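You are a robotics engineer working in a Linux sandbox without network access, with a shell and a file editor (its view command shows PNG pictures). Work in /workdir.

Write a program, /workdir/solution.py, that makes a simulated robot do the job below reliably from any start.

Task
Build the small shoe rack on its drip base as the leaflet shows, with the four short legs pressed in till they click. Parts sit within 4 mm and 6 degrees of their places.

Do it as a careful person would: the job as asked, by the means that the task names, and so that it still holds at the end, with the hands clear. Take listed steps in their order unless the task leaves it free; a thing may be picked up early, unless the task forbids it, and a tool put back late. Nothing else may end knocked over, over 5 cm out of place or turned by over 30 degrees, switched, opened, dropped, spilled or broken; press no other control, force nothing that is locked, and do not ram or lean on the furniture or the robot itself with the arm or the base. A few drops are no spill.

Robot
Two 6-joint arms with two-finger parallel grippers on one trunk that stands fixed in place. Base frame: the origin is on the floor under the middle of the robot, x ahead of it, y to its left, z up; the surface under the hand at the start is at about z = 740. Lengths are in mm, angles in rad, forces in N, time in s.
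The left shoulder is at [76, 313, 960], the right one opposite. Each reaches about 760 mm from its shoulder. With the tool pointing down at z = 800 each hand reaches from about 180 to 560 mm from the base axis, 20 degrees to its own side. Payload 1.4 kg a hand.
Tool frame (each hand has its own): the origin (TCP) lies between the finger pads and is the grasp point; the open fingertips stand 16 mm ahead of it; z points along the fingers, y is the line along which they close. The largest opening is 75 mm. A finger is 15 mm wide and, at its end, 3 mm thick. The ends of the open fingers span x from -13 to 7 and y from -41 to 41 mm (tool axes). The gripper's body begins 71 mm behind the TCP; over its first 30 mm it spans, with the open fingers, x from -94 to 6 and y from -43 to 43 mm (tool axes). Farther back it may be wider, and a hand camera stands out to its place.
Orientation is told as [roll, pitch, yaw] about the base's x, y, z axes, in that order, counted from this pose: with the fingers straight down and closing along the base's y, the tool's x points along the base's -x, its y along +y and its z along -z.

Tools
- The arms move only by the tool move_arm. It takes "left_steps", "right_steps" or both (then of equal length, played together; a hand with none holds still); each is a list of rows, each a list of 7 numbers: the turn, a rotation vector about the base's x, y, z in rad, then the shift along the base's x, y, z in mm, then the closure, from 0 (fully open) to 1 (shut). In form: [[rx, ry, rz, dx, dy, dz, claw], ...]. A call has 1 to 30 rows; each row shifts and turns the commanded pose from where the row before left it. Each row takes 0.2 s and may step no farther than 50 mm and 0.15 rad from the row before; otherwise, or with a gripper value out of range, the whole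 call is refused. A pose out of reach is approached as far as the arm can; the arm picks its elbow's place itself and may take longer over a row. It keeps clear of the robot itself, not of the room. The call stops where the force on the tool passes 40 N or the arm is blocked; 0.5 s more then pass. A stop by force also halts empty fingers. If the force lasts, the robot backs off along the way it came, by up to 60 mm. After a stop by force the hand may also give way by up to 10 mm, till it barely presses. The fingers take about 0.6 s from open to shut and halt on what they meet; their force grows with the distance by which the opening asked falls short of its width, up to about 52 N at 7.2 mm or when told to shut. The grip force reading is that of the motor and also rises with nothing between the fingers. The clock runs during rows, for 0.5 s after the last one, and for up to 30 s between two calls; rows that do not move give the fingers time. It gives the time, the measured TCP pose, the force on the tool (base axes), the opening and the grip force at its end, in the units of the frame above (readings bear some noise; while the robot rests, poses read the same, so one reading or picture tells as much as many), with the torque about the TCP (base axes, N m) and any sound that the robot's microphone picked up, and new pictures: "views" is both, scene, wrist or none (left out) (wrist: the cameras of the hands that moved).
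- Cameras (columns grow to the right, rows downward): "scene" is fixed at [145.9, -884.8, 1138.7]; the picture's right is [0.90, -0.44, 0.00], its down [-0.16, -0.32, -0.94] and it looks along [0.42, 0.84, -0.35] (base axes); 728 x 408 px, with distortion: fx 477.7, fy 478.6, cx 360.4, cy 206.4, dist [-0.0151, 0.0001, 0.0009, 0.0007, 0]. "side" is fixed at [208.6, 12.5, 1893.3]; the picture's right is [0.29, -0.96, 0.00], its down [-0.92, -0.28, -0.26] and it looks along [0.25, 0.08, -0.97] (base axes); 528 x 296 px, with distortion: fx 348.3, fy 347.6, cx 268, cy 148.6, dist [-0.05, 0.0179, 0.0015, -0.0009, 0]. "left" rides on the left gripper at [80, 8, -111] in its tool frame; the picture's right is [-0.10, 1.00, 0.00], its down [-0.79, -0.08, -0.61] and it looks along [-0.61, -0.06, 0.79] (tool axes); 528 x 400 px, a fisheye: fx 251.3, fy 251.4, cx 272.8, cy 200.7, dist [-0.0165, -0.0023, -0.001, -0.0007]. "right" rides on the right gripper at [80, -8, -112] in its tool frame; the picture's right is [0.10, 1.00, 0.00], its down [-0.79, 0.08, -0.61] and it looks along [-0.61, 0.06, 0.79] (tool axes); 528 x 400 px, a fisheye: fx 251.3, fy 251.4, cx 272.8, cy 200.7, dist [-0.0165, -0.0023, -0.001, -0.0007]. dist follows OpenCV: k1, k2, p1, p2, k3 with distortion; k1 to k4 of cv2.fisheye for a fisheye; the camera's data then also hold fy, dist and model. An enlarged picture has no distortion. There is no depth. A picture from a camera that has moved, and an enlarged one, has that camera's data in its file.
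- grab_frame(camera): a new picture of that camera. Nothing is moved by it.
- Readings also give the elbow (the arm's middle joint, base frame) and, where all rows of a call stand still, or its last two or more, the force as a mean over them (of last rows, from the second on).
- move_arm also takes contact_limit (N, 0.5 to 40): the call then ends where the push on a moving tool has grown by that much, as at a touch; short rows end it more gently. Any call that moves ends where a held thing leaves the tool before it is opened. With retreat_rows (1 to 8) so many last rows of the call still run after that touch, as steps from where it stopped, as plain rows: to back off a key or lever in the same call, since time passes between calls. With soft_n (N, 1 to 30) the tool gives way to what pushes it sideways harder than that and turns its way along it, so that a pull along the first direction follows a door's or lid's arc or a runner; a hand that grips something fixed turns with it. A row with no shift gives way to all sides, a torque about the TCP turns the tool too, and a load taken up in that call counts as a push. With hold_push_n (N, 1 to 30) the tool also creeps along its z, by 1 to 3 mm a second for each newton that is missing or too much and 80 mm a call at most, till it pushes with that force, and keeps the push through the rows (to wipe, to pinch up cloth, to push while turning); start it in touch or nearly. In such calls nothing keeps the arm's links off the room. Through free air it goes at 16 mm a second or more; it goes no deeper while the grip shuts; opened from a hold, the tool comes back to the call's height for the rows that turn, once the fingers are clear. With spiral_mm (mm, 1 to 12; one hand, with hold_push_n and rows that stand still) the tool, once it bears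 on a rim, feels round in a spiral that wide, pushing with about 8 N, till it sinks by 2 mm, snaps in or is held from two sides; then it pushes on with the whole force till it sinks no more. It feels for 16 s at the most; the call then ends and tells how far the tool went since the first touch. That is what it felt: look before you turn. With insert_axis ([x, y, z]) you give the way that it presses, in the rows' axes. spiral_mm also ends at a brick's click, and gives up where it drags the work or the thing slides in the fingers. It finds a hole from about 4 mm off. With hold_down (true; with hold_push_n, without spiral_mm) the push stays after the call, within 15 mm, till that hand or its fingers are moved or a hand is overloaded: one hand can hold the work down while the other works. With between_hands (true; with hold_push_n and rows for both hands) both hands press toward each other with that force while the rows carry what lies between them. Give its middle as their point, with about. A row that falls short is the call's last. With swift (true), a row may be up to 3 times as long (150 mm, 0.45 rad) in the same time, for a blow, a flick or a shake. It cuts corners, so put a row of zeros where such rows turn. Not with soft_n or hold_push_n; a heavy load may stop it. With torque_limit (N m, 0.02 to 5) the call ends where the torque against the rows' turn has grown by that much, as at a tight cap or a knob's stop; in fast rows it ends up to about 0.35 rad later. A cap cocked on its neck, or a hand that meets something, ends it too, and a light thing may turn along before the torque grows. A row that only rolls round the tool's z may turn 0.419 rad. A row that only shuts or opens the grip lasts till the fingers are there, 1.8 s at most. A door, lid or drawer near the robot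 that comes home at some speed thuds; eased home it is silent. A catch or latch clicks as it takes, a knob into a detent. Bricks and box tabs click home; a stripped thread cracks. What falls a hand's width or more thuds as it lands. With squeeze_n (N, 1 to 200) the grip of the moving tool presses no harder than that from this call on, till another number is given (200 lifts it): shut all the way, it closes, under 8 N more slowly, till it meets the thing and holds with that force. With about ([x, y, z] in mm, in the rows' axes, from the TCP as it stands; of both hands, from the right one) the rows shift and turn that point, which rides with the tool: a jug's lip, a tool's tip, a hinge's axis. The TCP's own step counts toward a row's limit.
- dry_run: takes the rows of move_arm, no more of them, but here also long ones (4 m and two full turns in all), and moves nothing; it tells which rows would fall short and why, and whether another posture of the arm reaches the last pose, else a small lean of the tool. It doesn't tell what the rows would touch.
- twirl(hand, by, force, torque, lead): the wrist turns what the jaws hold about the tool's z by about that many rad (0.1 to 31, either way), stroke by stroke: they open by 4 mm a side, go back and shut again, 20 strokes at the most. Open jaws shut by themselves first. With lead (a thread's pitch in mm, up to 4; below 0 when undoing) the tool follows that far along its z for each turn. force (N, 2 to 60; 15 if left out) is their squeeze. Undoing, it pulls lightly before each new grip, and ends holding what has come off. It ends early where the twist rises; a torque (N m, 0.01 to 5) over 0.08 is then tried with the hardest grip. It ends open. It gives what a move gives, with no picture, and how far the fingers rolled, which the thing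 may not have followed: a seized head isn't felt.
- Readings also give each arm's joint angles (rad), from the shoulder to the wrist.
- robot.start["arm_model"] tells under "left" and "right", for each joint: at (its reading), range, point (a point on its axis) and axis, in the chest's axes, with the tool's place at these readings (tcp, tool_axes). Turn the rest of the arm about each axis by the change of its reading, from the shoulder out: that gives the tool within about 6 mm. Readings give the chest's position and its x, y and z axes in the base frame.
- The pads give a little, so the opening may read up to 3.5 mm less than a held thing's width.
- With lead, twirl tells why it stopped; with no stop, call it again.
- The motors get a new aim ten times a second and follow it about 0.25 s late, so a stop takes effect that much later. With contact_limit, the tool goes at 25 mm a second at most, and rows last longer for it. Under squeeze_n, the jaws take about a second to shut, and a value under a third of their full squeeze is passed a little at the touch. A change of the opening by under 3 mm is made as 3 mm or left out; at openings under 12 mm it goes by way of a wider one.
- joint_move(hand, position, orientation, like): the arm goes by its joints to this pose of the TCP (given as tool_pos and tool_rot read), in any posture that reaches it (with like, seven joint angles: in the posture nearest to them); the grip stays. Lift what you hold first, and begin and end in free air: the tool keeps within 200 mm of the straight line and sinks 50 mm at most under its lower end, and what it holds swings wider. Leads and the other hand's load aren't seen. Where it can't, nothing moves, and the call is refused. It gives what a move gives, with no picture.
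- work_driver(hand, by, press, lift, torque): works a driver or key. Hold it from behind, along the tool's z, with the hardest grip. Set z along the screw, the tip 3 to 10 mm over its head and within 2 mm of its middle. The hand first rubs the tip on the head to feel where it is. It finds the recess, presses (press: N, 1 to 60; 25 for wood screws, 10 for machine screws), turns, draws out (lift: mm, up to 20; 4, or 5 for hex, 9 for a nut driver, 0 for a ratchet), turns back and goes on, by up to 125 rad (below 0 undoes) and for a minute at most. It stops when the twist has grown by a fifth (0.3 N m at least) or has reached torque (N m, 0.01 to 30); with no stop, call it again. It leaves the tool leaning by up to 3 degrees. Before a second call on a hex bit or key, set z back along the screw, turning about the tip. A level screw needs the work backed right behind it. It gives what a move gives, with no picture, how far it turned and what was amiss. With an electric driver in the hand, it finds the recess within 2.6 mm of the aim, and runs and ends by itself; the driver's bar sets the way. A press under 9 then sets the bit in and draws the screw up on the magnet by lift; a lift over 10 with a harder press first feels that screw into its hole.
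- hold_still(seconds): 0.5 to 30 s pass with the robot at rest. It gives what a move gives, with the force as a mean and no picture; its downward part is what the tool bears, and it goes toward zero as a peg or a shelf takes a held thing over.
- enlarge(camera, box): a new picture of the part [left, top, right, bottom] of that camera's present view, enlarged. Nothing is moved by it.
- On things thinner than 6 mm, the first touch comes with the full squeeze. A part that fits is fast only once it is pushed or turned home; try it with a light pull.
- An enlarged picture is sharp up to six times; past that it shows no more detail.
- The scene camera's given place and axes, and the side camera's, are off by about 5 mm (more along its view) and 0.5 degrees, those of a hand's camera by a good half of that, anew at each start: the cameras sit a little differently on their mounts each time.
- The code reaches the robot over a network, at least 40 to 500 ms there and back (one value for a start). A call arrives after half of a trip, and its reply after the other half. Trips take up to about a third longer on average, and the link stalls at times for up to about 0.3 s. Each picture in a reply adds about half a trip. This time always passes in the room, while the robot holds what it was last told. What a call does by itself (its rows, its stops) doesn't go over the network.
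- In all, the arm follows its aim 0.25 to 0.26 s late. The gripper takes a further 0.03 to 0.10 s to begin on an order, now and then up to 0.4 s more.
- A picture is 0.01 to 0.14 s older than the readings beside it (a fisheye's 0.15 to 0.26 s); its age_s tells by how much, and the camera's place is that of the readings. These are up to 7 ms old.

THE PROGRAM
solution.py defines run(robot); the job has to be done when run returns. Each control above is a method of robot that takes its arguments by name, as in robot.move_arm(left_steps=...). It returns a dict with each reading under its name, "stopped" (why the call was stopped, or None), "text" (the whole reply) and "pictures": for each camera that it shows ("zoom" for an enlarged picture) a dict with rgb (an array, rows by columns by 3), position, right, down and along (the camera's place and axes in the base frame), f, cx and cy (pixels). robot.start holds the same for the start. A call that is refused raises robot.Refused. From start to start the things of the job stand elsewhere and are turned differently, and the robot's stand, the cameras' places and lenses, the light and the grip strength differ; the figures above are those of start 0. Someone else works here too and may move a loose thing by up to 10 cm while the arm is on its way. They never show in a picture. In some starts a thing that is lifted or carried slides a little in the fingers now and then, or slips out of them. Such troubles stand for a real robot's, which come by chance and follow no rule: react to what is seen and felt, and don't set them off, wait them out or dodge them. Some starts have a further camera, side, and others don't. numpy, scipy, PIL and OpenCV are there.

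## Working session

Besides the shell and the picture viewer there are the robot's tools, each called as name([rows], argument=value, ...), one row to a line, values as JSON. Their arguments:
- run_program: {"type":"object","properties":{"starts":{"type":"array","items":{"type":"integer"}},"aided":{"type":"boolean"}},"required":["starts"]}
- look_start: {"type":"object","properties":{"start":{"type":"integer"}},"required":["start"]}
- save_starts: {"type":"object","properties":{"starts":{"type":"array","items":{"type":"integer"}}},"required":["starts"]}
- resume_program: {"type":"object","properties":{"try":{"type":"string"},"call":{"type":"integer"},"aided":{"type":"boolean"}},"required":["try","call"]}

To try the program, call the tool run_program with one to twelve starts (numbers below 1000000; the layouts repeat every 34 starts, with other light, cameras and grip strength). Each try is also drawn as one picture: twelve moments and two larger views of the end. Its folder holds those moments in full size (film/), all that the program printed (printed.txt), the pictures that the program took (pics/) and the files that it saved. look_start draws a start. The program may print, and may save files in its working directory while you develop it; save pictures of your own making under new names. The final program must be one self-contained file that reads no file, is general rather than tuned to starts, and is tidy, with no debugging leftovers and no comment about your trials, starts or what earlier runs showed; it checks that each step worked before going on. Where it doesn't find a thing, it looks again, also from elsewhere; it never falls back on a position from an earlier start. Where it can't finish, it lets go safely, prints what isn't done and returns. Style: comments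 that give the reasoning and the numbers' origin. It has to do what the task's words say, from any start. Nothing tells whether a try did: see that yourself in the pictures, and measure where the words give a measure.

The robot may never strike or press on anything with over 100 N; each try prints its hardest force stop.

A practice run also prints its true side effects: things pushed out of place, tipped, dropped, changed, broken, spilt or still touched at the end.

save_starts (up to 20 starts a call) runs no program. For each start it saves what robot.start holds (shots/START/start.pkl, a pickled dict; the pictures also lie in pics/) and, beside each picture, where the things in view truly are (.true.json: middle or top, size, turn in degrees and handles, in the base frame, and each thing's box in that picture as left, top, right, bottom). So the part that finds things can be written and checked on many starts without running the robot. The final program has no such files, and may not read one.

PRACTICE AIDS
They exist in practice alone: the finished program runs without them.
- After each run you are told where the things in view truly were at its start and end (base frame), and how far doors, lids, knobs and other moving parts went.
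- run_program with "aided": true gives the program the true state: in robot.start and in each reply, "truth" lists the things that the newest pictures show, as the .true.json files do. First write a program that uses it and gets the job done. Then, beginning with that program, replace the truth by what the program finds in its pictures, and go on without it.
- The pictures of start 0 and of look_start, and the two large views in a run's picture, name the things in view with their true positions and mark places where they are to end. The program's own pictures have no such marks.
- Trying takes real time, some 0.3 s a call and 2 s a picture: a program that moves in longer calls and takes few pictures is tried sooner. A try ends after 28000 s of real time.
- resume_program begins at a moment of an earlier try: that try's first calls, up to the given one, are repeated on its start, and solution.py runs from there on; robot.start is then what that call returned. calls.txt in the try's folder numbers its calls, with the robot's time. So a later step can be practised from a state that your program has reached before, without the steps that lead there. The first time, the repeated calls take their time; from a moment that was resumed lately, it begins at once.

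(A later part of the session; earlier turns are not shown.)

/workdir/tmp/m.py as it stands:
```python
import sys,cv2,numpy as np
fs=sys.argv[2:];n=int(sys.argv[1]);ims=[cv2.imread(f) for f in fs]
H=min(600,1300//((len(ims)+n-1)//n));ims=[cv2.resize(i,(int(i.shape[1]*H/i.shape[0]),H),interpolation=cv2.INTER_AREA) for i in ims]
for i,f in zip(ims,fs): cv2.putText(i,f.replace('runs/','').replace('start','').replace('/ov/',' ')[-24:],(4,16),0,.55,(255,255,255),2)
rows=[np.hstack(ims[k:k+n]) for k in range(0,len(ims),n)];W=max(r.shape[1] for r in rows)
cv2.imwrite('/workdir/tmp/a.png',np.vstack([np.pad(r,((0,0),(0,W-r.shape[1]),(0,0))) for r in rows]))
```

```bash
cd /workdir/runs/054_start207/pics; ls *.png | sort -n | sed -n '60,250p' | sed 's/.png//' | tr '\n' ' '
```

```text
291_zoom 292_zoom 297_left 309_left 310_right 311_zoom 323_left 324_zoom 325_zoom 330_right 340_right 341_left 342_zoom 344_right 345_zoom 352_right 353_zoom 358_right 359_left 360_zoom 369_right 370_zoom 380_right 381_left 382_zoom 387_right 388_zoom 396_right 397_zoom 402_right 403_left 404_zoom 407_right 408_zoom 418_right 419_zoom 428_right 429_left 430_zoom 440_right 441_zoom 446_right 447_left 448_zoom 453_right 454_zoom 460_right 461_zoom 470_right 471_zoom 479_right 480_left 481_zoom 491_right 492_zoom 497_right 498_left 499_zoom 502_right 503_zoom 512_right 513_zoom 523_right 524_left 525_zoom 534_right 535_zoom 541_right 542_left 543_zoom 546_right 547_zoom 553_right 554_zoom 558_right 559_zoom 560_zoom 564_right 577_right 578_left 579_zoom 588_right 589_zoom 594_right 595_left 596_zoom 601_right 602_zoom 615_right 616_zoom 620_right 629_right 630_left 631_zoom 641_right 642_zoom 647_right 648_left 649_zoom 654_right 655_zoom 664_right 665_zoom 674_right 675_left 676_zoom 677_zoom 689_right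 690_zoom 691_zoom 694_right 695_zoom 697_right 698_zoom 700_left 701_zoom 703_left 704_zoom 709_left 719_right 734_right 735_left 736_zoom 748_right 749_zoom 753_left 764_left 765_right 766_zoom 777_left 778_zoom 782_left 791_left 802_left 803_zoom 806_left 819_left 820_right 821_zoom 832_left 833_zoom 837_right 849_right 850_left 851_zoom 860_right 861_zoom 862_zoom 866_right 877_right 883_right 887_left 888_zoom 901_left 902_right 903_zoom 912_left 913_zoom 914_zoom 918_right 931_right 932_left 933_zoom 938_right 939_zoom 946_right 947_zoom 952_right 953_left 954_zoom 959_right 960_zoom 969_right 970_zoom 979_right 980_left 981_zoom 987_right 988_zoom 997_right 998_zoom 1003_right 1004_left 1005_zoom 1010_right 1011_zoom 1020_right 1021_zoom 1022_zoom 1026_right 1040_right 
```

View /workdir/runs/054_start207/film.png

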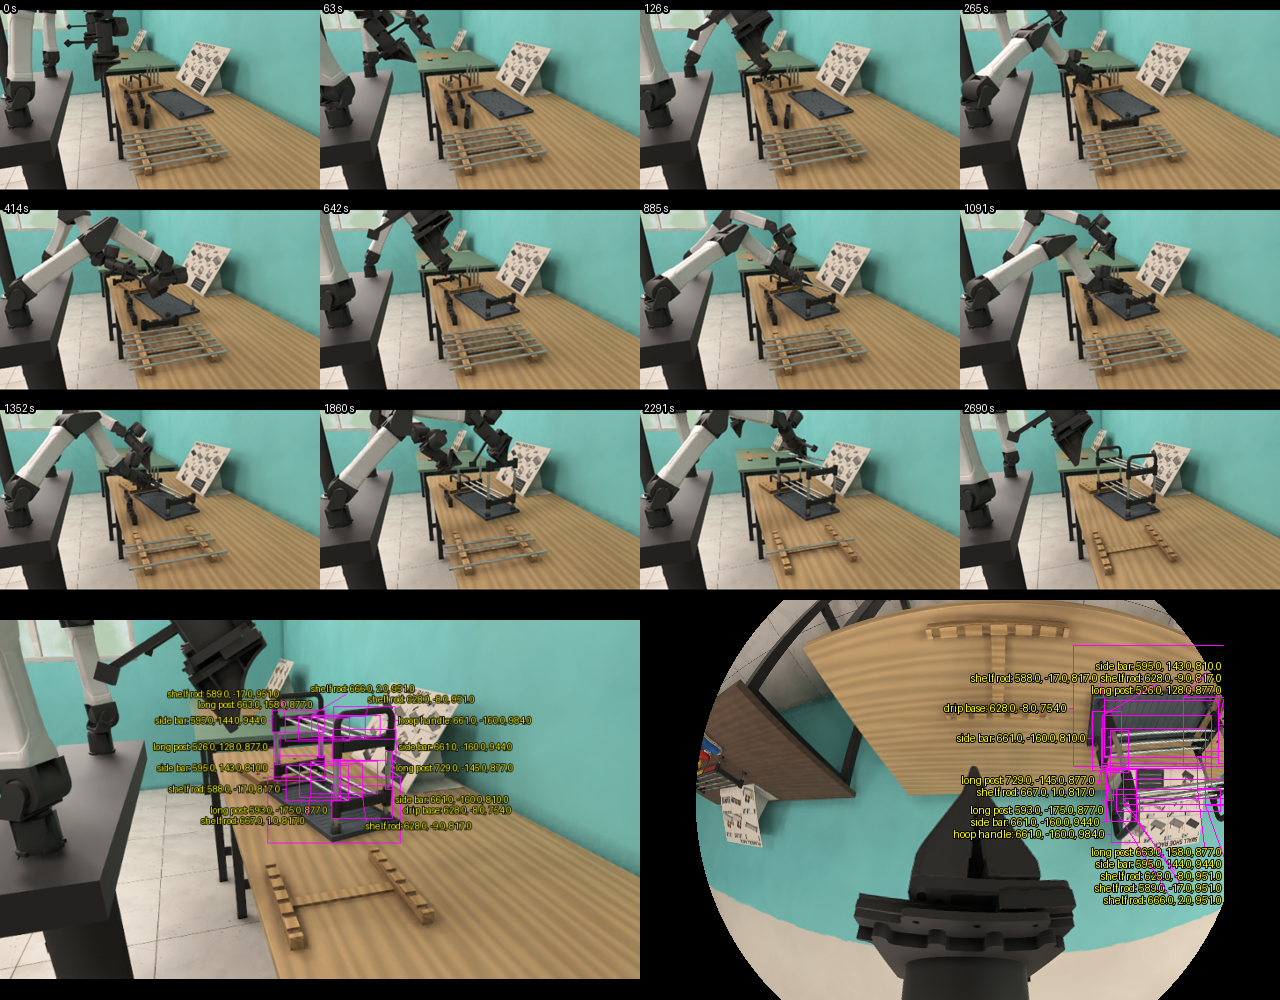

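```bash
cd /workdir/runs/054_start207/pics; python3 /workdir/tmp/m.py 4 340_right.png 341_left.png 342_zoom.png 353_zoom.png 360_zoom.png 370_zoom.png 382_zoom.png 397_zoom.png 404_zoom.png 419_zoom.png 430_zoom.png 441_zoom.png; cd /workdir; grep -n -A32 "== rod" runs/055_start207/printed.txt | grep -v find | cut -c1-190 | head -60
```

```text
541:== rod cost 0.8 right [-0. -1.  3.] z[ 0.    0.34 -0.94] 
542-    [298] open r 24 -> 24.0 [1.1 2.5 0.7 -0.0 -0.4 0.5]
543-    [299] open r 24 -> 24.0 [0.0 0.0 0.0 0.0 0.0 0.0]
544-    [299] go r [511.7 -308.3 795.9] err [-1.6 -0.1 1.1 0.2 -0.1 -0.0] q [-0.01  0.7   1.63  0.45 -0.03  0.  ] t 744.6
546-  [300] look33 x1 r[0.8 -0.7 0.3 -0.0 -0.2 -0.0] rest:-1.00[-0.0 -0.3 0.0 0.0 0.0 0.0] rod:0.65[-0.1 -0.5 0.0 0.0 0.0 0.0] base:0.89[0.3 -0.0 0.0 0.0 0.0 0.1] 0.8s
547-    [301] line r [511.2 -308.2 795.9] err [-0.2 -0.4 0.8 0.0 -0.1 -0.0] F [-3. -1.  0.] 
548-    [302] line r [516.6 -308.6 781.2] err [1.4 -0.2 0.2 0.0 -0.1 -0.0] F [-2. -1.  1.] 
549-    [303] line r [522.2 -308.5 765.8] err [-1.0 -0.0 0.6 0.0 -0.0 -0.1] F [-2.  0.  0.] 
550-    [304] open r 0 -> 9.0 [1.7 0.3 -0.3 -0.2 -0.1 -0.0]
551-    [305] line r [522.8 -308.2 792.1] err [-1.5 0.4 -3.7 -0.1 0.5 0.1] F [ 0. -0. -1.] 
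552-    [307] go r [661.8 3.8 853.1] err [0.2 -0.9 -0.1 -0.1 0.6 0.2] q [0.49 1.08 0.96 0.24 0.18 1.36] t 762.1
553-    [308] shake r [661.8 3.8 853.1] err [-1.5 -1.2 -7.4 -0.5 0.8 -0.1] F [ 0. -1. -1.] ()
554-    [309] open l 0 -> 0.0 [-1.5 -0.0 -0.8 -0.0 0.2 -0.1]
555-    [310] open l 0 -> 0.0 [0.0 0.0 0.0 0.0 0.0 0.0]
556-    [310] go l [618.0 172.4 946.7] err [0.6 0.5 0.9 -0.2 0.4 0.3] q [-0.29  0.65  1.26  0.43  0.31  0.44] t 771.3
559-  [313] look34 x3 r[-0.0 1.0 -0.3 0.1 0.0 0.0] l[-1.0 -0.1 1.3 0.0 -0.1 0.1] bar:0.63[0.1 0.4 -0.5 0.1 -0.4 -0.2] bar:-1.00[-0.0 0.3 0.2 0.1 0.0 0.0] base:0.56[-0.0 0.2 0.0 0.0 0.0 -0.1]
560-    * rod [ 1.4 -3.9 33.8] [ 2.  -4.3 19.4] -> [ 0.2 -6.3 32.9] [ 5.  -6.5 22.1]
561-    [314] line r [663.2 2.7 846.0] err [0.1 2.1 2.4 0.2 -0.1 0.4] F [ 2.  2. -1.] 
562-    [315] shake r [663.2 2.7 846.0] err [-0.1 -0.7 -1.5 -0.0 0.0 -0.1] F [ 1.  0. -1.] ()
565-  [317] look35 x2 r[-0.4 0.6 -0.4 -0.0 0.0 0.0] l[0.8 -0.2 -0.3 -0.2 -0.1 -0.2] bar:0.63[-0.0 0.2 -0.0 -0.0 -0.2 -0.1] bar:-1.00[-0.2 0.1 0.0 -0.0 0.0 -0.1] base:0.51[0.2 0.1 0.0 0.0 0.0
566-    * rod [ 0.  -4.2 34.5] [ 0.5 -4.6 18.5] -> [-0.  -5.5 33.2] [ 2.3 -5.8 20.2]
567-    [318] line r [663.9 2.3 845.3] err [0.5 1.1 2.1 0.1 -0.2 0.0] F [-2. -1. -0.] 
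568-    [319] shake r [663.9 2.3 845.3] err [-0.7 -1.7 -2.6 -0.0 0.4 -0.2] F [-2. -0. -0.] ()
569-    [320] shake r [663.9 2.3 845.3] err [0.7 -0.5 -0.2 0.1 -0.1 0.1] F [ 0.  0. -1.] ()
570-    [321] shake r [663.9 2.3 845.3] err [-0.7 0.6 -1.3 -0.1 0.2 0.1] F [-1. -0. -1.] ()
571-    [322] line r [663.9 2.3 828.8] err [0.7 0.7 8.6 0.0 -0.3 0.1] F [-4. -2.  1.] 
572-    [323] line r [665.6 -5.0 828.8] err [1.6 1.3 6.2 -0.3 -0.9 -0.0] F [0. 0. 2.] 
573-    [324] line r [665.5 -4.5 821.5] err [2.0 1.0 10.0 0.5 -0.8 0.1] F [-2. -1.  0.] 
--
619:== rod cost 0.7 right [-0. -1.  3.] z[ 0.    0.34 -0.94] 
620-    [357] go r [661.6 4.3 852.3] err [1.6 1.2 7.5 -1.0 1.3 -0.4] q [ 0.58  1.08  1.08  0.1  -0.7  -1.84] t 865.7
621-    [358] shake r [661.6 4.3 852.3] err [-1.3 0.9 -3.5 -0.3 0.8 0.2] F [-0.  0. -0.] ()
622-    [358] open l 0 -> 0.0 [0.0 0.0 0.0 0.0 0.0 0.0]
623-    [359] open l 0 -> 0.0 [0.0 0.0 0.0 0.0 0.0 0.0]
624-    [359] go l [656.7 218.7 916.5] err [0.7 0.5 -0.2 -0.1 -0.3 0.2] q [-0.08  0.79  1.16  0.36 -0.28 -0.24] t 872.8
627-  [362] look41 x3 r[-0.3 0.0 -0.6 -0.1 -0.1 0.1] l[-1.1 -1.9 0.4 0.0 -0.1 -0.1] bar:0.60[-0.1 -0.5 0.0 -0.2 -0.5 0.0] bar:0.54[0.3 0.2 -0.0 -0.0 -0.1 -0.0] base:0.65[-0.4 0.1 0.0 0.0 0.0
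628-    * rod [ 1.5 -6.  38.2] [ 0.7 -6.4 22.8] -> [ 0.5 -5.3 37.2] [ 0.5 -5.6 22.2]
629-    [363] line r [660.6 4.9 846.5] err [-0.3 0.3 1.5 -0.2 0.5 -0.1] F [-0. -1.  0.] 
630-    [364] line r [660.6 4.9 830.0] err [0.0 0.5 5.2 -0.1 -0.3 0.2] F [1. 0. 1.] 
631-    [365] line r [662.2 -2.4 830.0] err [0.1 0.3 1.1 -0.0 -0.5 -0.1] F [ 0. -0.  0.] 
632-    [366] line r [662.1 -1.8 822.5] err [1.3 1.5 5.8 0.4 -0.7 0.3] F [-2. -3.  0.] 
633-    [367] shake r [661.7 0.1 825.3] err [-1.8 0.4 -7.8 0.1 0.3 0.6] F [-1. -1. -0.] ((0, 0, -3),)
634-    * in [ 3.3 -0.8 -0.5] [ 0.1 -0.8 -1.4]
635-    [368] relax r [0.5 0.1 1.5 0.0 -0.1 -0.0] bias [2.4 0.8 7.2 -0.9 0.1 0.7] F [ 0. -0. -1.]
636-    [369] open r 24 -> 24.0 [0.3 -0.5 -0.4 0.0 -0.0 0.0]
637-    [370] line r [632.9 6.0 833.5] err [1.5 0.4 1.4 0.2 -0.1 -0.0] F [ 2.  2. -1.] 
640-  [373] look42 x3 r[0.0 0.5 -0.7 0.0 0.0 -0.0] l[1.6 0.6 -0.3 -0.1 0.1 0.0] bar:0.57[-0.3 -0.1 0.1 -0.1 -0.2 -0.2] bar:0.75[-0.4 0.3 0.0 -0.2 0.3 -0.2] rod:0.87[0.0 0.7 -0.2 0.1 -0.0 -0.
641-    * PLACED rod 0.87 [-0.3  0.6 -0.4] [-0.1  0.6  0.1]
642-CHECKPOINT call 373 t 892.1 pics 90 cpu 119
643:== rod cost 0.8 right [-0. -1.  3.] z[ 0.    0.34 -0.94] 
644-    [374] open r 24 -> 24.0 [0.0 0.0 0.0 0.0 0.0 0.0]
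645-    [376] open r 24 -> 24.0 [0.0 0.0 0.0 0.0 0.0 0.0]
646-    [376] go r [510.3 -346.4 795.9] err [-2.7 0.6 3.2 0.8 0.7 -0.3] q [-0.1   0.71  1.61  0.48  0.01  0.08] t 906.5
648-  [377] look43 x1 r[0.6 -0.5 -0.2 0.0 -0.1 -0.1] rest:-1.00[-0.2 -0.3 0.0 0.0 0.0 -0.0] rod:0.69[-0.2 -0.4 0.0 0.0 0.0 -0.0] base:0.87[0.0 -0.0 0.0 0.0 0.0 0.1] 0.7s
649-    [378] line r [509.9 -346.3 795.9] err [2.2 -1.4 3.5 0.2 -0.4 -0.3] F [0. 0. 1.] 
650-    [379] shake r [509.9 -346.3 795.9] err [1.2 0.9 -0.4 0.1 0.1 0.2] F [ 2. -0. -0.] ()
651-    [380] shake r [509.9 -346.3 795.9] err [-0.7 0.7 -1.3 -0.1 0.4 0.1] F [-0. -1.  0.] ()
652-    [381] line r [515.0 -346.1 780.2] err [1.8 -0.6 4.0 -0.0 -0.8 -0.1] F [-1.  1.  1.] 
653-    [382] line r [520.8 -346.5 765.8] err [-1.1 -0.2 0.7 0.1 -0.1 -0.1] F [-2.  0.  1.] 
654-    [383] open r 0 -> 8.8 [2.1 -0.4 0.6 -0.0 -0.2 0.0]
```

View /workdir/tmp/a.png

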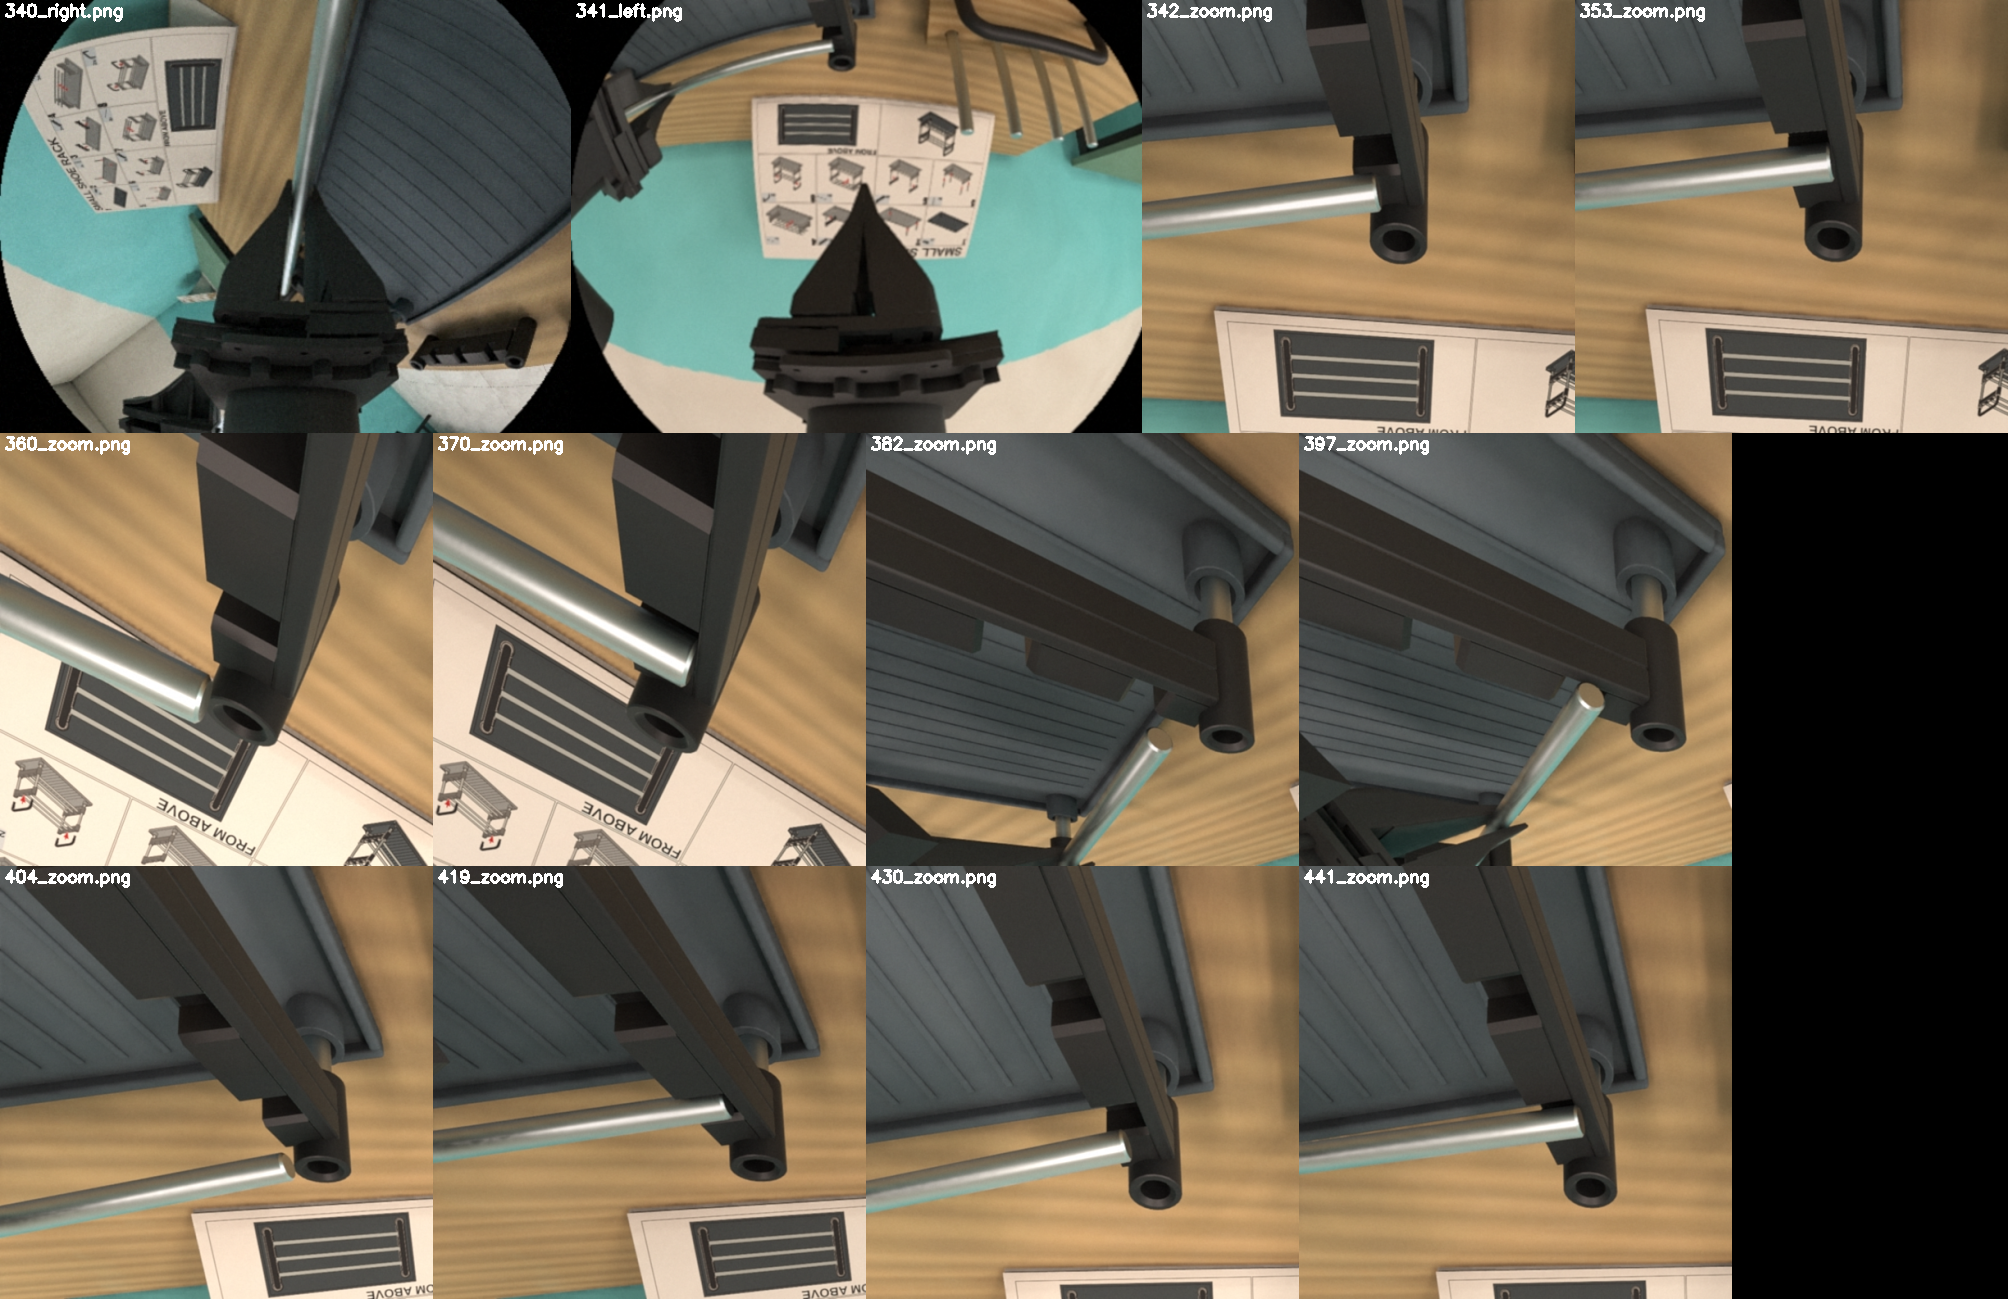

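```bash
cd /workdir; ls; wc -l src/*.py; cmp solution.py tmp/sol_v16.py && echo same; grep -n "def " src/f_scene.py src/g_job.py
```

```text
dev
pics
runs
shots
solution.py
src
start0
tmp
   199 src/a_geom.py
   297 src/b_shapes.py
   591 src/c_vision.py
   299 src/d_arm.py
   308 src/e_plan.py
   568 src/f_scene.py
   732 src/g_job.py
  2994 total
same
src/f_scene.py:14:def kit():
src/f_scene.py:16:    def make(kind, parent=None, rel=None, sigma=None):
src/f_scene.py:29:def lookouts(side):
src/f_scene.py:40:def likelihood(middle, width):
src/f_scene.py:45:def outlined(bodies):
src/f_scene.py:49:def around(T, distance=125):
src/f_scene.py:54:def covers(body, T):
src/f_scene.py:60:def alike(A, B):
src/f_scene.py:66:def off_axis(arm, points):
src/f_scene.py:71:def in_sight(c, field):
src/f_scene.py:77:def overlook(eyes, spots):
src/f_scene.py:84:def from_aside(blind, eyes, points):
src/f_scene.py:92:def novelty(eyes, past):
src/f_scene.py:100:    def __init__(self, robot):
src/f_scene.py:107:    def other(self, arm):
src/f_scene.py:110:    def free_arms(self):
src/f_scene.py:113:    def obstacles(self, *but):
src/f_scene.py:116:    def roots(self):
src/f_scene.py:120:    def family(self, body):
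src/f_scene.py:124:    def route(self, arm, T, opening=None, beside=None):
src/f_scene.py:131:    def go(self, arm, T, opening=None):
src/f_scene.py:147:    def park(self, arm):
src/f_scene.py:153:    def screens(self, arm, *own):
src/f_scene.py:159:    def known(self):
src/f_scene.py:167:    def picture(self, arm, points=None):
src/f_scene.py:181:    def look(self, arms, focus=(), close=None):
src/f_scene.py:216:    def close_ups(self, arms, sets):
src/f_scene.py:228:    def widen(self, views, shown, body, factor):
src/f_scene.py:240:    def fit_one(self, views, body):
src/f_scene.py:251:    def orient(self, arm):
src/f_scene.py:265:    def fit(self, arms, fresh, views, loose):
src/f_scene.py:286:    def lookout(self, arm, points, worth, field=0.92):
src/f_scene.py:302:    def sightings(self, view, family, region):
src/f_scene.py:324:    def find(self, view, family, region):
src/f_scene.py:334:    def note_find(self, *a):
src/f_scene.py:337:    def face_bar(self, bar, views):
src/f_scene.py:352:    def note_face(self, *a):
src/f_scene.py:355:    def recentre(self):
src/f_scene.py:367:    def anchor(self, arm):
src/f_scene.py:388:    def go_look(self, arms, points, weights, past, field=0.92, sight=overlook):
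src/f_scene.py:396:        def worth(eyes):
src/f_scene.py:406:    def confirm(self, family, T, past):
src/f_scene.py:425:    def seek(self, wanted, middle, width):
src/f_scene.py:459:    def keeping_off(self, *boxes):
src/f_scene.py:468:    def survey(self):
src/f_scene.py:478:    def overview(self, points, weights, past, enlarged=False, sight=overlook):
src/f_scene.py:489:    def doubts(self, part):
src/f_scene.py:494:    def fit_fallen(self, part, views, starts, handicap):
src/f_scene.py:507:    def hunt(self, part, seats):
src/f_scene.py:515:        def handicap():
src/f_scene.py:546:    def note_hunt(self, *a):
src/f_scene.py:549:    def forget(self, body):
src/f_scene.py:553:    def find_lost(self, slots):
src/g_job.py:27:    def __init__(self, kind, base, x, y, under=()):
src/g_job.py:33:    def carriers(self):
src/g_job.py:36:    def pose(self):
src/g_job.py:53:def rack_slots(base):
src/g_job.py:67:    def __init__(self, robot):
src/g_job.py:73:    def stand_off(self, arm, T, opening=None):
src/g_job.py:88:    def approach(self, arm, part, twin, grip, opening):
src/g_job.py:92:        def goal():
src/g_job.py:95:        def gate():
src/g_job.py:119:    def close_on(self, arm, part, twin, grip):
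src/g_job.py:129:    def grasp(self, arm, part, twin, grip):
src/g_job.py:136:    def let_go(self, arm, parent, place, sigma):
src/g_job.py:144:    def withdraw(self, arm, part):
src/g_job.py:148:    def pick(self, arm, part, k):
src/g_job.py:159:    def hand_over(self, giver, meeting, twin, grip):
src/g_job.py:174:    def watch(self, arm, points, past):
src/g_job.py:180:        def worth(eyes):
src/g_job.py:191:    def insert(self, arm, slot, twin):
src/g_job.py:196:        def tool(place):
src/g_job.py:199:        def offsets():
src/g_job.py:202:        def ends():
src/g_job.py:248:    def press(self, arm):
src/g_job.py:262:    def check_hold(self, arm, shares, slot):
src/g_job.py:269:    def verify(self, slot, arms, close):
src/g_job.py:285:    def check_shelf(self, shelf):
src/g_job.py:296:    def check_ends(self, slot, views):
src/g_job.py:314:    def note_end(self, *a):
src/g_job.py:317:    def note_look(self, *a):
src/g_job.py:321:    def pick_costs(self, parts):
src/g_job.py:334:    def handovers(self, here, there):
src/g_job.py:348:    def astray(self):
src/g_job.py:353:    def fill(self, slot):
src/g_job.py:385:    def note(self, *a):
src/g_job.py:389:    def free_spots(self, part, bodies):
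src/g_job.py:400:    def restage(self, here, there=None, limit=np.inf, keep_clear=()):
src/g_job.py:411:            def rough(costs):
src/g_job.py:430:    def stand(self, arm, spot, twin):
src/g_job.py:433:        def tool(height):
src/g_job.py:445:    def uncover(self, part):
src/g_job.py:460:    def plan_poke(self, part):
src/g_job.py:482:    def poke(self, part):
src/g_job.py:501:    def within_reach(self, T, limit):
src/g_job.py:508:    def plan_drag(self, path, bodies):
src/g_job.py:520:    def drag(self, arm, grip, path):
src/g_job.py:544:    def bring_near(self):
src/g_job.py:573:    def is_stuck(self, arm):
src/g_job.py:577:    def back_off(self):
src/g_job.py:586:    def recover(self, trouble):
src/g_job.py:609:    def open_slots(self):
src/g_job.py:613:    def empty_slots(self):
src/g_job.py:617:    def next_step(self):
src/g_job.py:632:    def change_grip(self, part):
src/g_job.py:641:    def build(self):
src/g_job.py:664:    def inspect(self):
src/g_job.py:674:    def shows(self, part):
src/g_job.py:683:    def note_inspect(self, *a):
src/g_job.py:686:    def lower(self, arm):
src/g_job.py:693:    def finish(self):
src/g_job.py:710:    def work(self):
src/g_job.py:724:def run(robot):
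```

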